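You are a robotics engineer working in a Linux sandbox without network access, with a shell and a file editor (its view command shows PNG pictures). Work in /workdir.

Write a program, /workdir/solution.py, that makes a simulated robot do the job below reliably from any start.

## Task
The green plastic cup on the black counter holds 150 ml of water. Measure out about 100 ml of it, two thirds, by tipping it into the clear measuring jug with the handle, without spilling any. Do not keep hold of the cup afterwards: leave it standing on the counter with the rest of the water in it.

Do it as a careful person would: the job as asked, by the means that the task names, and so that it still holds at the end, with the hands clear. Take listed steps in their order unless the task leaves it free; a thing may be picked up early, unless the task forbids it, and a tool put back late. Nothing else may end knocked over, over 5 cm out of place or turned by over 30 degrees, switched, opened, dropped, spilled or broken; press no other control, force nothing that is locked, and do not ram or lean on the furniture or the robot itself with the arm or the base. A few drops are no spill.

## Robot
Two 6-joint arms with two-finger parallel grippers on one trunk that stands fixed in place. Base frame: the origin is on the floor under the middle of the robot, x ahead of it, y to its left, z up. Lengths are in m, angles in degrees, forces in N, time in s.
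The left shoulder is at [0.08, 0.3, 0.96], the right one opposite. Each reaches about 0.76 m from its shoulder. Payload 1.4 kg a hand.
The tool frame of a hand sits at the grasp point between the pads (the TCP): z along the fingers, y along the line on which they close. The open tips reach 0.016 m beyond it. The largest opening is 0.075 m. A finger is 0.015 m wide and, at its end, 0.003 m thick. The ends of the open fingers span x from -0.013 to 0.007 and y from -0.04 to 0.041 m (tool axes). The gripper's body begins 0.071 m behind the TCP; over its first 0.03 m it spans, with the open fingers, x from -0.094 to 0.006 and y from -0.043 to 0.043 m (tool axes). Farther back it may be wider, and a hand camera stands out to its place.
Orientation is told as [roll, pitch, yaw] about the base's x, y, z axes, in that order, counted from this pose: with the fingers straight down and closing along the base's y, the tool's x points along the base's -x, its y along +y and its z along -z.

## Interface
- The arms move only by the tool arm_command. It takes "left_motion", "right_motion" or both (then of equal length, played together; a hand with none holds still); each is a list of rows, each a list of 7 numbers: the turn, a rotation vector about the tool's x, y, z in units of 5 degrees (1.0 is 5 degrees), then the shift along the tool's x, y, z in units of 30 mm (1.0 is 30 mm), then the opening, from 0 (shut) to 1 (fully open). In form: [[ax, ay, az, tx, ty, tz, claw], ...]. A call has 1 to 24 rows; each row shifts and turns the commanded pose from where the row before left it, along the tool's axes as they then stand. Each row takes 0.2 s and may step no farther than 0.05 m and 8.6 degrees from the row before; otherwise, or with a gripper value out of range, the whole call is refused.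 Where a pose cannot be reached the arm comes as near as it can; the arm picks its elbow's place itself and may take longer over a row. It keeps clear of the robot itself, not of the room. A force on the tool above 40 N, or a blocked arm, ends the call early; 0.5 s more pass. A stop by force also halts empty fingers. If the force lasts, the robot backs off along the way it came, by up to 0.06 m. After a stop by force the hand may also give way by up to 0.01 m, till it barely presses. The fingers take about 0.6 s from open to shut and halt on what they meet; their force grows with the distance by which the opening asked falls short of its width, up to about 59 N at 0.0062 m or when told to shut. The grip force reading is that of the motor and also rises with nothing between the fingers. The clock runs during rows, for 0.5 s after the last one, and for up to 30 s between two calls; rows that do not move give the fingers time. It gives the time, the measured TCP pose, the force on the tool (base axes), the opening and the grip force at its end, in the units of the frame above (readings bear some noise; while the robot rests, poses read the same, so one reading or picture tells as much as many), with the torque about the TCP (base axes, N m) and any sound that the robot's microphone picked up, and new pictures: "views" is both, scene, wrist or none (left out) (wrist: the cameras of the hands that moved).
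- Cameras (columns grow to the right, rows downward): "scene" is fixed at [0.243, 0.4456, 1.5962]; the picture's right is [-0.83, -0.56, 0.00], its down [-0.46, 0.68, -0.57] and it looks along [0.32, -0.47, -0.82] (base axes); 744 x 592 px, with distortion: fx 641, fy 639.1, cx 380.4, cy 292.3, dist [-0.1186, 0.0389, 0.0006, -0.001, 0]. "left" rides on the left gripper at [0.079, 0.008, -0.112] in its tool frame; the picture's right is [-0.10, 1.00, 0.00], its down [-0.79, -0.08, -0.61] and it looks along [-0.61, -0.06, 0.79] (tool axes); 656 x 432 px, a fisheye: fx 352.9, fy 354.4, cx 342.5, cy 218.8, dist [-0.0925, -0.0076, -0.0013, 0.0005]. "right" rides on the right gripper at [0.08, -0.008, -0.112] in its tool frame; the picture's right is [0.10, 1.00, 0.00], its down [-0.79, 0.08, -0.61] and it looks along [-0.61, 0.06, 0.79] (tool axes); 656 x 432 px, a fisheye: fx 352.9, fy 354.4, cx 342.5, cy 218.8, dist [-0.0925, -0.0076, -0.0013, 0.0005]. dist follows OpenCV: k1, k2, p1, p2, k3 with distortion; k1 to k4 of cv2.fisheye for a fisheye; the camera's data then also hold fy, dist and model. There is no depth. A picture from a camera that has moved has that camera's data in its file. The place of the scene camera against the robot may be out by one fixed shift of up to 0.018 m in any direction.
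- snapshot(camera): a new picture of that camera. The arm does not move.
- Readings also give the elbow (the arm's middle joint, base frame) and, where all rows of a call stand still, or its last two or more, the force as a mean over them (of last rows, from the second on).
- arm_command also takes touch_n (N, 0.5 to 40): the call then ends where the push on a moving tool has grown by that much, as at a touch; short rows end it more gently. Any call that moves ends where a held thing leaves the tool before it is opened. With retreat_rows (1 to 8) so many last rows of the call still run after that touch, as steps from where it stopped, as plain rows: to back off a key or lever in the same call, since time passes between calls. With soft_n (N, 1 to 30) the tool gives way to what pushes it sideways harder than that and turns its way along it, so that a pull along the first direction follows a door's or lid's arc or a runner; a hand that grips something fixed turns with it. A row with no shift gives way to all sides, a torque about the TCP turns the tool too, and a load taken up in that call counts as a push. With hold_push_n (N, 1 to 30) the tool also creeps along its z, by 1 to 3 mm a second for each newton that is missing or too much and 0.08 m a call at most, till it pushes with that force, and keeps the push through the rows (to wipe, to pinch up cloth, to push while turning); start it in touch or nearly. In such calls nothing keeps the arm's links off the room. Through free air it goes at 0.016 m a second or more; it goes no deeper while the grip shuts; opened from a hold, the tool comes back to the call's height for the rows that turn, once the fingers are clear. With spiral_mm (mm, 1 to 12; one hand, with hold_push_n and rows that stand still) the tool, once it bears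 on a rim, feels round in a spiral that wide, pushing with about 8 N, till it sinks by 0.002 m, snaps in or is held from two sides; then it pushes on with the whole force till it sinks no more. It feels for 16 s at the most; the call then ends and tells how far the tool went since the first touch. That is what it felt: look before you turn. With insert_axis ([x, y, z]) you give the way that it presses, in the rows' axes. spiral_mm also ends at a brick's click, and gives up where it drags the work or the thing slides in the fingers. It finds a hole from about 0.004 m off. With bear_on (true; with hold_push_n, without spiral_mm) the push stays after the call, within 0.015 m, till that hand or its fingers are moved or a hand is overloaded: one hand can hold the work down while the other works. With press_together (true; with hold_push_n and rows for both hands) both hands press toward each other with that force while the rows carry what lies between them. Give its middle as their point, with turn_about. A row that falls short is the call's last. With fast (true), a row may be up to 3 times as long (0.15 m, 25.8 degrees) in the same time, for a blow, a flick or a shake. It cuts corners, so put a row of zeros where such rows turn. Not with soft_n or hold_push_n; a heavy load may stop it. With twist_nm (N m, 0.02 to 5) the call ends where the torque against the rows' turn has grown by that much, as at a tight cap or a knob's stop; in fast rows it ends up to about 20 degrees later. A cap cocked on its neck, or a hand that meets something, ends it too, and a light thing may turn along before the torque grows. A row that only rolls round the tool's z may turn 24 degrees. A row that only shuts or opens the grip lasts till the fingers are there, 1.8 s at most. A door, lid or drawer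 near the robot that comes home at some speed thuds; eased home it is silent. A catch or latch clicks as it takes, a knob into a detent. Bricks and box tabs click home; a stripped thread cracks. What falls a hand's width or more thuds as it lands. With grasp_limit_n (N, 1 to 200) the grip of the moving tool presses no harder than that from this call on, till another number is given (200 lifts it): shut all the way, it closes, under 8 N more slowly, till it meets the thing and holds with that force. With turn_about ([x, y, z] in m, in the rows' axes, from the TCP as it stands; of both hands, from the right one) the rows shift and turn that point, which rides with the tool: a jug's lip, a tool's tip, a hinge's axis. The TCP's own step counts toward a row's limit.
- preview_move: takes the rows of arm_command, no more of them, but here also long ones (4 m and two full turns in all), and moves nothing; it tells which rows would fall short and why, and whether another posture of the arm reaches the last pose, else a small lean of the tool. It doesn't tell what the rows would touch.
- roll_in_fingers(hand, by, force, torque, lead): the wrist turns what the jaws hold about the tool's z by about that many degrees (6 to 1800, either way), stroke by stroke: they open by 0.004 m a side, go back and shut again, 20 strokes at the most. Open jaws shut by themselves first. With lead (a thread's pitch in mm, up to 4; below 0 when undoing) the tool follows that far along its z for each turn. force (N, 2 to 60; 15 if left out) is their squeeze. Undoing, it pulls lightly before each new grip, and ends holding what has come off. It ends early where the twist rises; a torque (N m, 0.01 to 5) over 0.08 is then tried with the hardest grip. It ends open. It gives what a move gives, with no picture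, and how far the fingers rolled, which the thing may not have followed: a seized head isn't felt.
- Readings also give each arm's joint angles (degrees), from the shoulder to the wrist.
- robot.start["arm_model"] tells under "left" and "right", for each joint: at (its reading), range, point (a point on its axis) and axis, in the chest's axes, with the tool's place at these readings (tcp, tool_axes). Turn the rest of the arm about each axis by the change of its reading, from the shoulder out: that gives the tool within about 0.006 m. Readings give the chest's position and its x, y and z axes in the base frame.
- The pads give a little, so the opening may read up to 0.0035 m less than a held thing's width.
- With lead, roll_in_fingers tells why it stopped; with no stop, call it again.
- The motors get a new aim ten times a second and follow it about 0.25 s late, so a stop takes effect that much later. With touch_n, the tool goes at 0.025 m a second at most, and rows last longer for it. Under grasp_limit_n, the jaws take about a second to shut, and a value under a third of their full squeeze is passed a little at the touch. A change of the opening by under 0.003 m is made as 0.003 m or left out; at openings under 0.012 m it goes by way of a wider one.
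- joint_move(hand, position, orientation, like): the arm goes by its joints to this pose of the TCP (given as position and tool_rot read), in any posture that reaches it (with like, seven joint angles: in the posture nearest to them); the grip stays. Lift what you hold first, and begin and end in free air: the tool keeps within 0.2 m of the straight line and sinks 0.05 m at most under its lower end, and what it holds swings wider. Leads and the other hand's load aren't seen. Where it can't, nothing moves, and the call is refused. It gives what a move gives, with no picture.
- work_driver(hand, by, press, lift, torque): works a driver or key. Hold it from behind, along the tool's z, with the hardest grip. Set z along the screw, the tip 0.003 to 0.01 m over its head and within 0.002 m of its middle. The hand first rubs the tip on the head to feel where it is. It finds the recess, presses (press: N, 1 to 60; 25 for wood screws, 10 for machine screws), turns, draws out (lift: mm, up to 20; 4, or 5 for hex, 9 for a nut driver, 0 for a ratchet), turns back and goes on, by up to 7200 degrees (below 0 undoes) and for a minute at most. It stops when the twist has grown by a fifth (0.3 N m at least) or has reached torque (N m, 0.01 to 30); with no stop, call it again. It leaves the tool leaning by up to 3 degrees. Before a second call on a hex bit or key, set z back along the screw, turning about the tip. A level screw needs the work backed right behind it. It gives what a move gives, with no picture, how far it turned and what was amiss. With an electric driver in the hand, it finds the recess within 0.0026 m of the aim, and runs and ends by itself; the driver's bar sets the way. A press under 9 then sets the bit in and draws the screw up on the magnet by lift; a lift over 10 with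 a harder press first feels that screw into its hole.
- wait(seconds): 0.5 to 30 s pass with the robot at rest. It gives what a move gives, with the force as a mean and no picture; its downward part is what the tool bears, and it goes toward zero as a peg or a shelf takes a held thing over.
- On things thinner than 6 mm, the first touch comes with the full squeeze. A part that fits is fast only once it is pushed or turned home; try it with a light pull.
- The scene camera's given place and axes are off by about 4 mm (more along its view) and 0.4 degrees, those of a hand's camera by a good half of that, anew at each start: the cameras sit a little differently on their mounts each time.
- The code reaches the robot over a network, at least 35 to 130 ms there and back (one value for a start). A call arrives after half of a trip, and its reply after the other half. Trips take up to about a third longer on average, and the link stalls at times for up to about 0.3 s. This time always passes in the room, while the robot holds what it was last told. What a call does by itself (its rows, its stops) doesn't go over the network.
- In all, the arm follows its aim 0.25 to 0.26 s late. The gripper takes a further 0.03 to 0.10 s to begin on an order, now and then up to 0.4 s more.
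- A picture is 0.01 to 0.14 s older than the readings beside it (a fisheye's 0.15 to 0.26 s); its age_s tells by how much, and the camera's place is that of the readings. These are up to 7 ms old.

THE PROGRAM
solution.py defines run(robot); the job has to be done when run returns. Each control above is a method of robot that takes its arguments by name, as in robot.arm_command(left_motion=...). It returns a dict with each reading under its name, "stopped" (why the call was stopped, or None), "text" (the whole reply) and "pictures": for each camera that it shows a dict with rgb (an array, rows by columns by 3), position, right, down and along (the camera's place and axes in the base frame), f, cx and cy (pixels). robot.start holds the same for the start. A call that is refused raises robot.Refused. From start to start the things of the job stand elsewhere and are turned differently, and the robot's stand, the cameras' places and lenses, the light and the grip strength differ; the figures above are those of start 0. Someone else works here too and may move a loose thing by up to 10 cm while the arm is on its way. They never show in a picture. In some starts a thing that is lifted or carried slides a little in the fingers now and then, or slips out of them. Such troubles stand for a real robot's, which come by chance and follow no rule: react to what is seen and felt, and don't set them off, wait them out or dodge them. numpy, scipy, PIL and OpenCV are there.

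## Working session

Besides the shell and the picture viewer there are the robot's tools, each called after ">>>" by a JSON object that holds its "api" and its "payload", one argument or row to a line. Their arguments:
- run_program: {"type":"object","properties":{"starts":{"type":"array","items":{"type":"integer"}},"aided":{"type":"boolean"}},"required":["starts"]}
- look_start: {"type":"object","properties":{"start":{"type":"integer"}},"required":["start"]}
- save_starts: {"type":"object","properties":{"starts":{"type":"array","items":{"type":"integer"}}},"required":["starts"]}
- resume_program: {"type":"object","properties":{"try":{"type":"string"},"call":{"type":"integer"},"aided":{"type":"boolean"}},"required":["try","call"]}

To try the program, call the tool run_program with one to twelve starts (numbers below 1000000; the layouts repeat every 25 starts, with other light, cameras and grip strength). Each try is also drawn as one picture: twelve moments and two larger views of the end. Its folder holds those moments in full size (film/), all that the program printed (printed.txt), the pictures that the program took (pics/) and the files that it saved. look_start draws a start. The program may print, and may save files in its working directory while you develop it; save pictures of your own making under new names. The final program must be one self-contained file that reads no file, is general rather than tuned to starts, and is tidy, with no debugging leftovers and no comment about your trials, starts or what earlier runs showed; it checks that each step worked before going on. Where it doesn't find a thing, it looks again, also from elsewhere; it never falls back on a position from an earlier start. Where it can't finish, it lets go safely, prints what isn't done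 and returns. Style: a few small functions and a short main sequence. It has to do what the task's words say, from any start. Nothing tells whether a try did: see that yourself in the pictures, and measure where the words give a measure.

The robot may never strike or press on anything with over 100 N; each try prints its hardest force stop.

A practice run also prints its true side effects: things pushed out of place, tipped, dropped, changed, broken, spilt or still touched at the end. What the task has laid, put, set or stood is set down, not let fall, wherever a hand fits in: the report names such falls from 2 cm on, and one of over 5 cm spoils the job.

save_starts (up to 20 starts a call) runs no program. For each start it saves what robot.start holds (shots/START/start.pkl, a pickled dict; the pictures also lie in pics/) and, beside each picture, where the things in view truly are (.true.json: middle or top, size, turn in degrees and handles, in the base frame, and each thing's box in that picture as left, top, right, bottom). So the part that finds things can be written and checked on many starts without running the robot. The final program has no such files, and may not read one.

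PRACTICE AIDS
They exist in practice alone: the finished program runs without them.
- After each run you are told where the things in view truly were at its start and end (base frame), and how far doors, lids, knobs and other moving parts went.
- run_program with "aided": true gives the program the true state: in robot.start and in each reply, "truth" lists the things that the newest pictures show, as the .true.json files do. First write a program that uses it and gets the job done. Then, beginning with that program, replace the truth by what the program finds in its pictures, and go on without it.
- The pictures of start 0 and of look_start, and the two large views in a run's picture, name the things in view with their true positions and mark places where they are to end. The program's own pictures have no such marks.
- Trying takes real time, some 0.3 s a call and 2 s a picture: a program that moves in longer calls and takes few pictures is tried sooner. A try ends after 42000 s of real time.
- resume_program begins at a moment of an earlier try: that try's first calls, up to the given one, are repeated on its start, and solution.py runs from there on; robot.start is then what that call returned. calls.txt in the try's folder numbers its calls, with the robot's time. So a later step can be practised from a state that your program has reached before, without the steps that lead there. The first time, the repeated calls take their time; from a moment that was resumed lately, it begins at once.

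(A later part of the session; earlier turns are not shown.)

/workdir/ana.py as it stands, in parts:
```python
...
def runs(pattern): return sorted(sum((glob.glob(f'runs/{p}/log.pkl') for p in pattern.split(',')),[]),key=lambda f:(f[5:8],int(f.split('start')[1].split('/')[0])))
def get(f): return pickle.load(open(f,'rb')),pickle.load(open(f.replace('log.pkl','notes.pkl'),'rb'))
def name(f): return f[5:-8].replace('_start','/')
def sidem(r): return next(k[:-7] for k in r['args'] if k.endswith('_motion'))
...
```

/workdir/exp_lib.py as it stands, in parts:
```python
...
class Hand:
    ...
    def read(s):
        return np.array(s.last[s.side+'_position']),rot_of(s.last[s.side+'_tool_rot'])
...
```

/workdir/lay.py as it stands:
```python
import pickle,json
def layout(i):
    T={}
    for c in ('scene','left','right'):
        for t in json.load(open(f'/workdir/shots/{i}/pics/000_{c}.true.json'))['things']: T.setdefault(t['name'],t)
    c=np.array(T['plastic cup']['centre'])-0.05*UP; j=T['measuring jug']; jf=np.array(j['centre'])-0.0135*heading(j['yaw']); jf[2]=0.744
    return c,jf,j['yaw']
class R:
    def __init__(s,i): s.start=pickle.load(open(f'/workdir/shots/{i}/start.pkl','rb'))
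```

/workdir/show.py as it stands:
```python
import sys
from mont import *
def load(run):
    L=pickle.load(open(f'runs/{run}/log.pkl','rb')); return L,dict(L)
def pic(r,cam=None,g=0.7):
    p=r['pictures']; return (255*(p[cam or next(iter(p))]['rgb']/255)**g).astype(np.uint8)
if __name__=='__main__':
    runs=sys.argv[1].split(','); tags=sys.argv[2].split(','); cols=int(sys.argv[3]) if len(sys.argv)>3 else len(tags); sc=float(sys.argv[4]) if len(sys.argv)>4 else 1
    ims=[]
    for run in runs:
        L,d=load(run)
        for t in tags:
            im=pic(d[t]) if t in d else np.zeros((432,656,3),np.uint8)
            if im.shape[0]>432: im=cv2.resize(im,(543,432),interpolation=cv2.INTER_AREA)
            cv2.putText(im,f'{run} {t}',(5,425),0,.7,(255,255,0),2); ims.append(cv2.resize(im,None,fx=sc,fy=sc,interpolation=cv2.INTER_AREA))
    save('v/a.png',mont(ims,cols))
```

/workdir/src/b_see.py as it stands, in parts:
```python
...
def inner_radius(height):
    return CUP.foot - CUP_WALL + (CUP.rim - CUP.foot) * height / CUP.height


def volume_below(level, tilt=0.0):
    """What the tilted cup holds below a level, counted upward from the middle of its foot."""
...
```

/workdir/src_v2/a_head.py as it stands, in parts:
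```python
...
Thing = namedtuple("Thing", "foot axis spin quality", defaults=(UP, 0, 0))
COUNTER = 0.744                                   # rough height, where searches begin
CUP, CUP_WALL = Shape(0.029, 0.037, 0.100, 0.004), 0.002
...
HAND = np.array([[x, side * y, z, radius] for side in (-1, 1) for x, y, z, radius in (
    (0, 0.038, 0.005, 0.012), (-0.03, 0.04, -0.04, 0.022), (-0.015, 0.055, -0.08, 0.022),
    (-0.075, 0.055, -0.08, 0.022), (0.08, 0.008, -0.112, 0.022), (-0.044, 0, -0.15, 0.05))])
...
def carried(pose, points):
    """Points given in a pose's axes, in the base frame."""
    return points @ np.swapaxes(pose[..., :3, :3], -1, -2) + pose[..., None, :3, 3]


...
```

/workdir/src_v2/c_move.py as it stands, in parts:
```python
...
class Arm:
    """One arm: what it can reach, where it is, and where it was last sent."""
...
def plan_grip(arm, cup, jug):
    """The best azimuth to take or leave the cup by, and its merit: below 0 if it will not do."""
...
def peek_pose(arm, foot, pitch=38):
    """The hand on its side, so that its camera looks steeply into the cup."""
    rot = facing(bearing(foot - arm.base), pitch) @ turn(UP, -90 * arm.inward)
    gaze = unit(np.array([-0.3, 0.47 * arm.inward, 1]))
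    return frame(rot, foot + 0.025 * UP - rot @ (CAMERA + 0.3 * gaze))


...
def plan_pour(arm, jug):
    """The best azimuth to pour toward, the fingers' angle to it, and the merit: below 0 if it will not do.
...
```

```bash
cd /workdir && cat > t28.py <<'E'
from data import *
def holds(t):
    r=np.radians(t); return volume_below(CUP.height*np.cos(r)-inner_radius(CUP.height)*np.sin(r),t)
T=np.arange(30,95,.5); H=np.array([holds(t) for t in T])
print([(t,round(holds(t))) for t in (44,48,51,56,60,66,70,74,78)])
D=[((3,72,3),88.3),((3,72,3),89.7),((4,74,2),90.5),((4,74,2),98.5),((5,78,1),106.3),((5,78,1),106.3),((2,72,2),84.3),((2,72,2),87)]
def prof(step,peak,hold):
    n=int(round((peak-44)/step)); return np.r_[44,np.linspace(44,peak,n+1)[1:],[peak]*hold,np.arange(peak-8,29,-8)]
def sim(tl,tau,p,off,V=150):
    t=np.arange(0,len(tl)*.2,.02); th=np.interp(t,np.arange(len(tl))*.2,tl)+off
    for h in np.interp(th,T,H): V-=.02*20*(max(V-h,0)/20)**p/tau
    return V
for p in (1,1.5,2,2.5):
  for free in (0,1):
    r=least_squares(lambda x:[150-sim(prof(*a),x[0],p,x[1]*free)-b for a,b in D],[.5,0])
    print(p,r.x.round(2),r.fun.round(1),'peak76:',[round(150-sim(prof(*a),r.x[0],p,r.x[1]*free),1) for a in((4,76,2),(4,75,2),(5,76,1),(4,77,1))],'topup from 66',[round(66-sim(prof(4,pk,2),r.x[0],p,r.x[1]*free,66),1) for pk in (72,74,76,78)])
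E
python t28.py
```

```text
[(44, 178), (48, 163), (51, 150), (56, 126), (60, 103), (66, 70), (70, 50), (74, 32), (78, 17)]
1 [0.63 0.  ] [ 5.4  4.   3.8 -4.2 -8.6 -8.6 10.1  7.4] peak76: [np.float64(101.7), np.float64(98.0), np.float64(87.9), np.float64(97.2)] topup from 66 [np.float64(15.0), np.float64(21.5), np.float64(27.7), np.float64(33.6)]
1 [ 0.26 -4.18] [-0.6 -2.   4.3 -3.7 -0.2 -0.2  2.6 -0.1] peak76: [np.float64(103.9), np.float64(99.4), np.float64(96.1), np.float64(103.2)] topup from 66 [np.float64(4.4), np.float64(13.1), np.float64(21.6), np.float64(29.8)]
1.5 [0.86 0.  ] [ 3.3  1.9  3.9 -4.1 -5.4 -5.4  6.7  4. ] peak76: [np.float64(102.2), np.float64(98.4), np.float64(91.7), np.float64(99.2)] topup from 66 [np.float64(11.5), np.float64(17.9), np.float64(24.2), np.float64(30.3)]
1.5 [ 0.35 -3.24] [-0.4 -1.8  4.  -4.  -0.  -0.   2.5 -0.2] peak76: [np.float64(103.5), np.float64(99.0), np.float64(96.9), np.float64(103.0)] topup from 66 [np.float64(5.4), np.float64(13.0), np.float64(21.0), np.float64(28.8)]
2 [1.15 0.  ] [ 2.   0.6  4.  -4.  -3.4 -3.4  4.9  2.2] peak76: [np.float64(102.4), np.float64(98.5), np.float64(94.2), np.float64(100.4)] topup from 66 [np.float64(9.3), np.float64(15.6), np.float64(22.0), np.float64(28.3)]
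2 [ 0.52 -2.38] [-0.3 -1.7  3.9 -4.1 -0.  -0.   2.4 -0.3] peak76: [np.float64(103.2), np.float64(98.9), np.float64(97.4), np.float64(102.9)] topup from 66 [np.float64(5.6), np.float64(12.8), np.float64(20.5), np.float64(28.0)]
2.5 [1.5 0. ] [ 1.1 -0.3  4.  -4.  -2.1 -2.1  3.8  1.1] peak76: [np.float64(102.4), np.float64(98.5), np.float64(95.9), np.float64(101.3)] topup from 66 [np.float64(7.7), np.float64(14.0), np.float64(20.7), np.float64(27.2)]
2.5 [ 0.78 -1.65] [-0.3 -1.7  3.9 -4.1 -0.  -0.   2.4 -0.3] peak76: [np.float64(103.0), np.float64(98.8), np.float64(97.8), np.float64(102.9)] topup from 66 [np.float64(5.6), np.float64(12.5), np.float64(20.0), np.float64(27.4)]/workdir/t28.py:11: RuntimeWarning: invalid value encountered in scalar divide
  for h in np.interp(th,T,H): V-=.02*20*(max(V-h,0)/20)**p/tau
```

```bash
cd /workdir && cat t14.py && python t14.py 2>&1 | cut -c1-200
```

```text
exec(''.join(open(f).read() for f in ('src/a_head.py','src/b_see.py','src/c_move.py','src/d_main.py','lay.py')))
for i in range(25):
    c,j,_=layout(i); jug=Thing(j); cup=Thing(c); r=R(i); arms=[Arm(r,s) for s in('right','left')]; a=choose(arms,cup,jug)
    g,gm=plan_grip(a,cup,jug); p,b,pm=plan_pour(a,jug)
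    print(i,a.side,f'grip {g-bearing(c-a.base):4.0f} {gm:4.0f} pour {a.inward*(p-bearing(j-a.base)):4.0f} b{b:.0f} {pm:4.0f}','back',(plan_place([a],cup,jug).foot-c).round(2),'both',(plan_place(arms,cup,jug).foot-c).round(2),[plan_grip(x,plan_place(arms,cup,jug),jug)[1].round() for x in arms],[a.slack(peek_pose(a,c,p)).round() for p in(38,48,30)])
print([a.slack(survey_pose(a,*s)) for s in SURVEYS])
0 left grip    0  100 pour   74 b60   46 back [0. 0. 0.] both [0. 0. 0.] [np.float64(100.0), np.float64(100.0)] [np.float64(23.0), np.float64(24.0), np.float64(23.0)]
1 right grip    0  100 pour   78 b80  -15 back [0. 0. 0.] both [-0.03  0.08  0.  ] [np.float64(100.0), np.float64(86.0)] [np.float64(23.0), np.float64(21.0), np.float64(23.0)]
2 right grip    0   99 pour   80 b60   47 back [0. 0. 0.] both [0. 0. 0.] [np.float64(99.0), np.float64(-1.0)] [np.float64(24.0), np.float64(24.0), np.float64(24.0)]
3 left grip    0  100 pour   80 b60   47 back [0. 0. 0.] both [0. 0. 0.] [np.float64(88.0), np.float64(100.0)] [np.float64(23.0), np.float64(18.0), np.float64(23.0)]
4 right grip    0  100 pour   78 b72   19 back [0. 0. 0.] both [-0.01  0.16  0.  ] [np.float64(100.0), np.float64(88.0)] [np.float64(24.0), np.float64(24.0), np.float64(24.0)]
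5 right grip    0  100 pour   80 b60   47 back [0. 0. 0.] both [-0.03  0.12  0.  ] [np.float64(94.0), np.float64(49.0)] [np.float64(24.0), np.float64(24.0), np.float64(24.0)]
6 right grip    0  100 pour   76 b60   44 back [0. 0. 0.] both [0. 0. 0.] [np.float64(100.0), np.float64(-1.0)] [np.float64(24.0), np.float64(24.0), np.float64(23.0)]
7 right grip    0  100 pour   74 b64   35 back [0. 0. 0.] both [0.   0.09 0.  ] [np.float64(91.0), np.float64(50.0)] [np.float64(24.0), np.float64(24.0), np.float64(24.0)]
8 left grip    0  100 pour   80 b60   47 back [0. 0. 0.] both [0. 0. 0.] [np.float64(100.0), np.float64(100.0)] [np.float64(23.0), np.float64(-8.0), np.float64(23.0)]
9 left grip    4   98 pour   80 b60   47 back [0. 0. 0.] both [0. 0. 0.] [np.float64(100.0), np.float64(98.0)] [np.float64(23.0), np.float64(-1.0), np.float64(23.0)]
10 left grip    0  100 pour   80 b60   47 back [0. 0. 0.] both [0. 0. 0.] [np.float64(90.0), np.float64(100.0)] [np.float64(23.0), np.float64(24.0), np.float64(23.0)]
11 right grip    0  100 pour   80 b60   47 back [0. 0. 0.] both [-0.01  0.09  0.  ] [np.float64(95.0), np.float64(52.0)] [np.float64(24.0), np.float64(25.0), np.float64(24.0)]
12 left grip    0  100 pour   80 b60   47 back [0. 0. 0.] both [0. 0. 0.] [np.float64(100.0), np.float64(100.0)] [np.float64(23.0), np.float64(4.0), np.float64(23.0)]
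13 left grip    0  100 pour   80 b60   47 back [0. 0. 0.] both [0. 0. 0.] [np.float64(100.0), np.float64(100.0)] [np.float64(23.0), np.float64(-9.0), np.float64(23.0)]
14 left grip    0  100 pour   80 b60   47 back [0. 0. 0.] both [0. 0. 0.] [np.float64(86.0), np.float64(100.0)] [np.float64(23.0), np.float64(19.0), np.float64(23.0)]
15 right grip    0  100 pour   76 b60   43 back [0. 0. 0.] both [0.   0.01 0.  ] [np.float64(100.0), np.float64(58.0)] [np.float64(24.0), np.float64(25.0), np.float64(24.0)]
16 left grip    0  100 pour   80 b60   47 back [0. 0. 0.] both [-0.    0.01  0.  ] [np.float64(95.0), np.float64(100.0)] [np.float64(23.0), np.float64(-24.0), np.float64(23.0)]
17 left grip    0  100 pour   80 b60   47 back [0. 0. 0.] both [0. 0. 0.] [np.float64(93.0), np.float64(100.0)] [np.float64(24.0), np.float64(24.0), np.float64(23.0)]
18 right grip   24   59 pour   78 b60   47 back [0. 0. 0.] both [0. 0. 0.] [np.float64(59.0), np.float64(-1.0)] [np.float64(24.0), np.float64(24.0), np.float64(23.0)]
19 left grip    0  100 pour   80 b60   47 back [0. 0. 0.] both [0. 0. 0.] [np.float64(100.0), np.float64(100.0)] [np.float64(23.0), np.float64(4.0), np.float64(23.0)]
20 left grip   24   88 pour   80 b60   47 back [0. 0. 0.] both [0. 0. 0.] [np.float64(100.0), np.float64(88.0)] [np.float64(23.0), np.float64(7.0), np.float64(23.0)]
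21 left grip    0  100 pour   74 b60   46 back [0. 0. 0.] both [0. 0. 0.] [np.float64(100.0), np.float64(100.0)] [np.float64(23.0), np.float64(4.0), np.float64(23.0)]
22 left grip    0   99 pour   80 b60   47 back [0. 0. 0.] both [-0.01  0.03  0.  ] [np.float64(100.0), np.float64(96.0)] [np.float64(23.0), np.float64(-32.0), np.float64(23.0)]
23 left grip    0  100 pour   80 b60   47 back [0. 0. 0.] both [0. 0. 0.] [np.float64(100.0), np.float64(100.0)] [np.float64(24.0), np.float64(24.0), np.float64(23.0)]
24 right grip    0   98 pour   80 b60   47 back [0. 0. 0.] both [-0.01  0.03  0.  ] [np.float64(85.0), np.float64(29.0)] [np.float64(25.0), np.float64(25.0), np.float64(24.0)]
[np.float64(11.089261374112397), np.float64(23.77157595375371), np.float64(0.8399106828378677)]
```

```bash
cd /workdir && cat > t29.py <<'E'
from data import *
class R: start=pickle.load(open('shots/0/start.pkl','rb'))
arms=[Arm(R,s) for s in ('right','left')]
ys=np.arange(-.4,.41,.05)
print('     ',' '.join('%5.2f'%y for y in ys))
for x in np.arange(.4,.85,.03):
    print('%.2f '%x,' '.join('%5.0f'%max(plan_pour(a,Thing(np.array([x,y,COUNTER])))[2] for a in arms) for y in ys))
print('grip')
for x in np.arange(.4,.85,.03):
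    print('%.2f '%x,' '.join('%5.0f'%max(plan_grip(a,Thing(np.array([x,y,COUNTER])),Thing(np.array([3,3,COUNTER])))[1] for a in arms) for y in ys))
for pitch in (38,32,42):
    p=peek_pose(arms[0],np.array([.6,-.2,COUNTER]),pitch); print(pitch,p[:3,3].round(3),(carried(p,HAND[:,:3])[:,2]-HAND[:,3]).min()-COUNTER)
E
python t29.py
```

```text
      -0.40 -0.35 -0.30 -0.25 -0.20 -0.15 -0.10 -0.05 -0.00  0.05  0.10  0.15  0.20  0.25  0.30  0.35  0.40
0.40     46    46    46    46    47    47    47    47    47    47    47    47    47    46    46    46    46
0.43     47    47    47    47    47    47    47    47    47    47    47    47    47    47    47    47    47
0.46     47    47    47    47    47    47    47    47    47    47    47    47    47    47    47    47    47
0.49     47    47    47    47    47    47    47    47    47    47    47    47    47    47    47    47    47
0.52     47    47    47    47    47    47    47    47    47    47    47    47    47    47    47    47    47
0.55     47    47    47    47    47    47    47    47    47    47    47    47    47    47    47    47    47
0.58     47    47    47    47    47    47    47    47    47    47    47    47    47    47    47    47    47
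0.61     47    47    47    47    47    47    47    47    47    47    47    47    47    47    47    47    47
0.64     47    47    47    47    47    47    47    46    42    46    47    47    47    47    47    47    47
0.67     47    47    47    47    47    47    44    35    10    35    44    47    47    47    47    47    47
0.70     43    44    45    44    43    35    26     2   -18     2    26    35    43    44    45    44    43
0.73     18    19    26    19    18     2   -11   -26   -44   -26   -11     2    18    19    26    19    18
0.76    -18   -13   -12   -14   -18   -27   -38   -52   -70   -52   -38   -27   -18   -13   -12   -14   -18
0.79    -46   -41   -40   -41   -46   -54   -65   -79   -96   -79   -65   -54   -46   -41   -40   -41   -46
0.82    -74   -70   -68   -70   -74   -82   -93  -106  -122  -106   -92   -82   -74   -70   -68   -70   -74
grip
0.40     78    78   100   100   100   100   100    92    86    92   100   100   100   100   100    78    78
0.43     80    80    99   100   100   100   100    97    88    97   100   100   100   100    99    80    80
0.46     82    82    82   100   100   100   100   100    95   100   100   100   100   100    82    82    82
0.49     84    84    84   100   100   100   100   100   100   100   100   100   100   100    84    84    84
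0.52     87    86    86    86   100   100   100   100   100   100   100   100   100    86    86    86    87
0.55     95    93    92    93   100   100   100   100   100   100   100   100   100    93    92    93    95
0.58    100   100   100   100   100   100   100   100   100   100   100   100   100   100   100   100   100
0.61    100   100   100   100   100   100   100   100   100   100   100   100   100   100   100   100   100
0.64    100   100   100   100   100   100   100   100   100   100   100   100   100   100   100   100   100
0.67    100   100   100   100   100   100   100   100   100   100   100   100   100   100   100   100   100
0.70    100   100   100   100   100   100   100   100    98   100   100   100   100   100   100   100   100
0.73    100   100   100   100   100   100   100    -1    -1    -1   100   100   100   100   100   100   100
0.76     97   100   100   100    97    -1    -1    -1    -1    -1    -1    -1    97   100   100   100    97
0.79     -1    -1    -1    -1    -1    -1    -1    -1    -1    -1    -1    -1    -1    -1    -1    -1    -1
0.82     -1    -1    -1    -1    -1    -1    -1    -1    -1    -1    -1    -1    -1    -1    -1    -1    -1
38 [ 0.558 -0.206  0.958] 0.16938307805609276
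32 [ 0.539 -0.21   0.953] 0.16206081582219933
42 [ 0.571 -0.204  0.961] 0.1733169042512115
```

```bash
cd /workdir && cat > t30.py <<'E'
exec(''.join(open(f).read() for f in ('src/a_head.py','src/b_see.py','src/c_move.py','src/d_main.py','lay.py')))
for i in range(25):
    c,j,_=layout(i); jug=Thing(j); cup=Thing(c); r=R(i); arms=[Arm(r,s) for s in('right','left')]
    print(i,'cup',c[:2].round(2),'jug',j[:2].round(2),'d %.2f'%np.linalg.norm(c-j),'pour',[round(plan_pour(a,jug)[2]) for a in arms],'reach',[np.linalg.norm((j-a.base)[:2]).round(2) for a in arms],'grip',[round(plan_grip(a,cup,jug)[1]) for a in arms])
E
python t30.py; cat lay.py; cat shots/1/pics/000_scene.true.json | head -c 2500
```

```text
0 cup [ 0.56 -0.11] jug [0.67 0.16] d 0.29 pour [-72, 46] reach [np.float64(0.76), np.float64(0.63)] grip [100, 100]
1 cup [ 0.68 -0.12] jug [0.57 0.18] d 0.32 pour [-15, 47] reach [np.float64(0.7), np.float64(0.52)] grip [100, -1]
2 cup [ 0.61 -0.23] jug [ 0.59 -0.02] d 0.20 pour [47, 47] reach [np.float64(0.6), np.float64(0.62)] grip [99, -1]
3 cup [ 0.52 -0.16] jug [0.62 0.21] d 0.39 pour [-66, 47] reach [np.float64(0.76), np.float64(0.56)] grip [88, 100]
4 cup [ 0.62 -0.27] jug [0.59 0.11] d 0.39 pour [19, 47] reach [np.float64(0.67), np.float64(0.56)] grip [100, -1]
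5 cup [ 0.62 -0.25] jug [0.54 0.06] d 0.32 pour [47, 47] reach [np.float64(0.6), np.float64(0.54)] grip [100, -1]
6 cup [ 0.64 -0.2 ] jug [0.63 0.  ] d 0.21 pour [44, 44] reach [np.float64(0.64), np.float64(0.64)] grip [100, -1]
7 cup [ 0.6  -0.21] jug [0.61 0.05] d 0.27 pour [35, 47] reach [np.float64(0.66), np.float64(0.61)] grip [100, -1]
8 cup [ 0.58 -0.14] jug [0.57 0.15] d 0.29 pour [10, 47] reach [np.float64(0.68), np.float64(0.53)] grip [100, 100]
9 cup [ 0.57 -0.14] jug [0.52 0.16] d 0.30 pour [42, 47] reach [np.float64(0.65), np.float64(0.48)] grip [100, 98]
10 cup [ 0.51 -0.14] jug [0.53 0.16] d 0.30 pour [42, 47] reach [np.float64(0.65), np.float64(0.49)] grip [90, 100]
11 cup [ 0.6  -0.23] jug [0.56 0.05] d 0.28 pour [47, 47] reach [np.float64(0.61), np.float64(0.56)] grip [100, -1]
12 cup [ 0.56 -0.14] jug [0.68 0.26] d 0.42 pour [-139, 47] reach [np.float64(0.84), np.float64(0.62)] grip [100, 100]
13 cup [ 0.58 -0.14] jug [0.58 0.17] d 0.31 pour [-16, 47] reach [np.float64(0.7), np.float64(0.54)] grip [100, 100]
14 cup [ 0.5  -0.18] jug [0.61 0.16] d 0.35 pour [-29, 47] reach [np.float64(0.72), np.float64(0.57)] grip [86, 100]
15 cup [ 0.58 -0.17] jug [0.62 0.03] d 0.20 pour [43, 47] reach [np.float64(0.65), np.float64(0.62)] grip [100, 67]
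16 cup [ 0.55 -0.2 ] jug [0.47 0.15] d 0.35 pour [47, 47] reach [np.float64(0.61), np.float64(0.44)] grip [94, 100]
17 cup [ 0.51 -0.09] jug [0.64 0.13] d 0.26 pour [-31, 47] reach [np.float64(0.72), np.float64(0.6)] grip [93, 100]
18 cup [ 0.64 -0.17] jug [ 0.62 -0.02] d 0.15 pour [47, 44] reach [np.float64(0.63), np.float64(0.64)] grip [59, -1]
19 cup [ 0.56 -0.14] jug [0.51 0.21] d 0.36 pour [10, 47] reach [np.float64(0.68), np.float64(0.46)] grip [100, 100]
20 cup [ 0.62 -0.06] jug [0.57 0.16] d 0.23 pour [2, 47] reach [np.float64(0.69), np.float64(0.53)] grip [100, 88]
21 cup [ 0.58 -0.12] jug [0.66 0.1 ] d 0.23 pour [-31, 46] reach [np.float64(0.72), np.float64(0.63)] grip [100, 100]
22 cup [ 0.66 -0.07] jug [0.55 0.23] d 0.32 pour [-37, 47] reach [np.float64(0.73), np.float64(0.5)] grip [100, 99]
23 cup [ 0.57 -0.01] jug [0.64 0.27] d 0.29 pour [-119, 47] reach [np.float64(0.81), np.float64(0.58)] grip [100, 100]
24 cup [ 0.56 -0.19] jug [0.48 0.01] d 0.22 pour [47, 47] reach [np.float64(0.52), np.float64(0.51)] grip [98, 20]
import pickle,json
def layout(i):
    T={}
    for c in ('scene','left','right'):
        for t in json.load(open(f'/workdir/shots/{i}/pics/000_{c}.true.json'))['things']: T.setdefault(t['name'],t)
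    c=np.array(T['plastic cup']['centre'])-0.05*UP; j=T['measuring jug']; jf=np.array(j['centre'])-0.0135*heading(j['yaw']); jf[2]=0.744
    return c,jf,j['yaw']
class R:
    def __init__(s,i): s.start=pickle.load(open(f'/workdir/shots/{i}/start.pkl','rb'))
{"time_s": 0.0, "things": [{"name": "plastic cup", "centre": [0.683, -0.119, 0.794], "size": [0.074, 0.072, 0.1], "yaw": -67.0, "tilt": 0, "foot_top_z": [0.744, 0.844], "box": [484, 324, 530, 382]}, {"name": "measuring jug", "centre": [0.57, 0.197, 0.816], "size": [0.173, 0.12, 0.145], "yaw": 95.0, "tilt": 0, "foot_top_z": [0.744, 0.889], "handles": [[0.562, 0.277, 0.824]], "box": [335, 226, 397, 314]}, {"name": "spare pump head", "centre": [0.822, 0.349, 0.895], "handles": [[0.83, 0.35, 0.901]], "moves": "slides", "axis": [0.0, 0.0, -1.0], "now": -0.0, "shut_open": [0.0, 0.011], "box": [412, 159, 430, 172]}, {"name": "spare pump", "centre": [0.83, 0.35, 0.813], "size": [0.029, 0.029, 0.124], "yaw": -82.0, "tilt": 0, "foot_top_z": [0.751, 0.874], "box": [417, 169, 429, 211]}, {"name": "clear spare bottle", "centre": [0.83, 0.35, 0.805], "size": [0.082, 0.058, 0.122], "yaw": -82.0, "tilt": 0, "foot_top_z": [0.744, 0.866], "box": [406, 180, 436, 220]}]}
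```

View /workdir/shots/1/pics/000_scene.png

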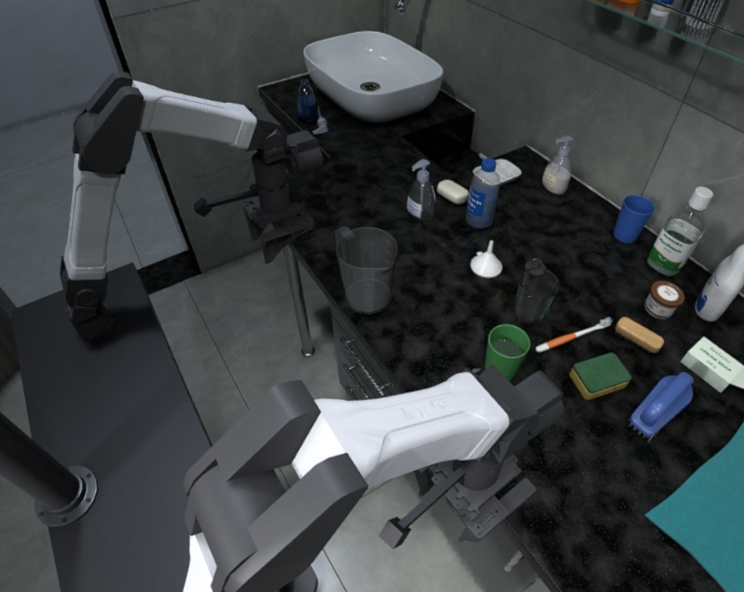

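```bash
cd /workdir && cat > t31.py <<'E'
from ana import *
for f in runs('010*'):
    L,N=get(f)
    P=[r for t,r in L if t=='pour' and 'time' in r and any(k.endswith('_motion') for k in r['args'])]
    for r in P:
        rows=np.array(r['args'][sidem(r)+'_motion'])
        print(name(f),len(rows),'row0',(rows[0,:3]*5).round(1),(rows[0,3:6]*30).round(1),'row1',(rows[1,:3]*5).round(1),(rows[1,3:6]*30).round(1),'w',r[sidem(r)+'_width'])
E
python t31.py | head -50; cp -r src src_v3
```

```text
010/0 11 row0 [ 0.1  0.3 -0.2] [ 0.8 -4.6  2.2] row1 [ 0.2  0.7 -0.4] [ 1.6 -9.2  4.5] w 0.0691
010/0 17 row0 [-1.4  0.6  3.4] [ 0.7 -1.   1.3] row1 [-1.3  1.6  2.4] [ 0.6 -0.5  0.6] w 0.0689
010/0 9 row0 [ 0.7 -0.8 -1.2] [ 1.1  2.9 -1.4] row1 [ 1.3 -1.6 -2.4] [ 2.   5.8 -2.8] w 0.0689
010/2 11 row0 [-0.2  0.3  0.1] [-2.   4.8  3.9] row1 [-0.4  0.5  0.2] [-4.   9.6  7.9] w 0.0686
010/2 17 row0 [ 0.8  2.  -2.4] [3.7 8.9 7.8] row1 [ 1.3  1.6 -2.4] [0.7 0.3 0.5] w 0.0683
010/2 9 row0 [-0.7 -0.8  1.2] [ 1.1 -2.7 -1.4] row1 [-1.3 -1.5  2.4] [ 2.1 -5.4 -2.9] w 0.0683
010/3 11 row0 [ 0.1 -0.5 -0. ] [-0.3 -5.1  3.5] row1 [ 0.2 -1.  -0. ] [ -0.5 -10.2   7.1] w 0.0689
010/3 15 row0 [-1.4  1.2  1.9] [ 2.5 -0.7  0.4] row1 [-1.7  1.9  2.8] [ 0.5 -0.8  0.8] w 0.0689
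010/3 9 row0 [ 0.8 -0.8 -1.2] [ 1.4  2.7 -1.2] row1 [ 1.5 -1.6 -2.5] [ 2.6  5.5 -2.5] w 0.0689
010/5 11 row0 [-0.  -0.4  0.1] [-1.2  5.6  1.9] row1 [-0.1 -0.8  0.2] [-2.3 11.1  3.7] w 0.0688
010/5 15 row0 [ 1.8  1.2 -1.7] [-0.5 -0.8 -6.1] row1 [ 1.7  1.9 -2.8] [0.6 0.8 0.8] w 0.0687
010/5 9 row0 [-0.8 -0.8  1.2] [ 1.5 -2.6 -1.2] row1 [-1.5 -1.6  2.5] [ 2.8 -5.2 -2.5] w 0.0685
010/8 10 row0 [-0.4 -0.3  0.2] [ 0.6 -5.9  1.6] row1 [-0.8 -0.6  0.4] [  1.2 -11.8   3.2] w 0.0683
010/8 14 row0 [-1.5  4.5  3.8] [ 4.  -6.   3.3] row1 [-2.   2.4  3.7] [ 0.7 -1.2  1.1] w 0.0681
010/8 9 row0 [ 0.6 -0.7 -1.1] [ 1.3  2.7 -1.3] row1 [ 1.2 -1.4 -2.3] [ 2.5  5.5 -2.6] w 0.0679
010/11 11 row0 [-0.3 -0.2  0.3] [-0.6  5.8  2. ] row1 [-0.7 -0.5  0.6] [-1.2 11.7  4.1] w 0.0672
010/11 14 row0 [ 1.5 -1.7 -3. ] [8.1 1.4 5.7] row1 [ 1.9  2.4 -3.8] [1.  0.6 0.8] w 0.067
010/11 9 row0 [-0.6 -0.7  1.2] [ 0.8 -2.8 -1.5] row1 [-1.1 -1.5  2.3] [ 1.4 -5.5 -3.1] w 0.067
010/12 12 row0 [ 0.   0.4 -0.2] [ 0.8 -4.7  2.9] row1 [ 0.1  0.9 -0.4] [ 1.7 -9.3  5.8] w 0.068
010/12 21 row0 [-1.  -1.   2.4] [0.1 3.  6.1] row1 [-0.9  1.   1.5] [ 0.4 -0.1  0.2] w 0.0678
010/12 9 row0 [ 0.7 -0.8 -1.2] [ 1.   2.8 -1.4] row1 [ 1.3 -1.6 -2.4] [ 1.8  5.7 -2.8] w 0.0678
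010/15 11 row0 [-0.1 -0.4  0.1] [-1.6  4.7  2.9] row1 [-0.1 -0.8  0.3] [-3.2  9.5  5.9] w 0.069
010/15 21 row0 [ 0.5  0.1 -0.5] [ 2.1  2.3 -1.1] row1 [ 0.8  1.  -1.5] [0.4 0.3 0.4] w 0.0686
010/15 9 row0 [-0.6 -0.8  1.2] [ 1.  -2.9 -1.4] row1 [-1.3 -1.6  2.4] [ 1.8 -5.9 -2.9] w 0.0686
```

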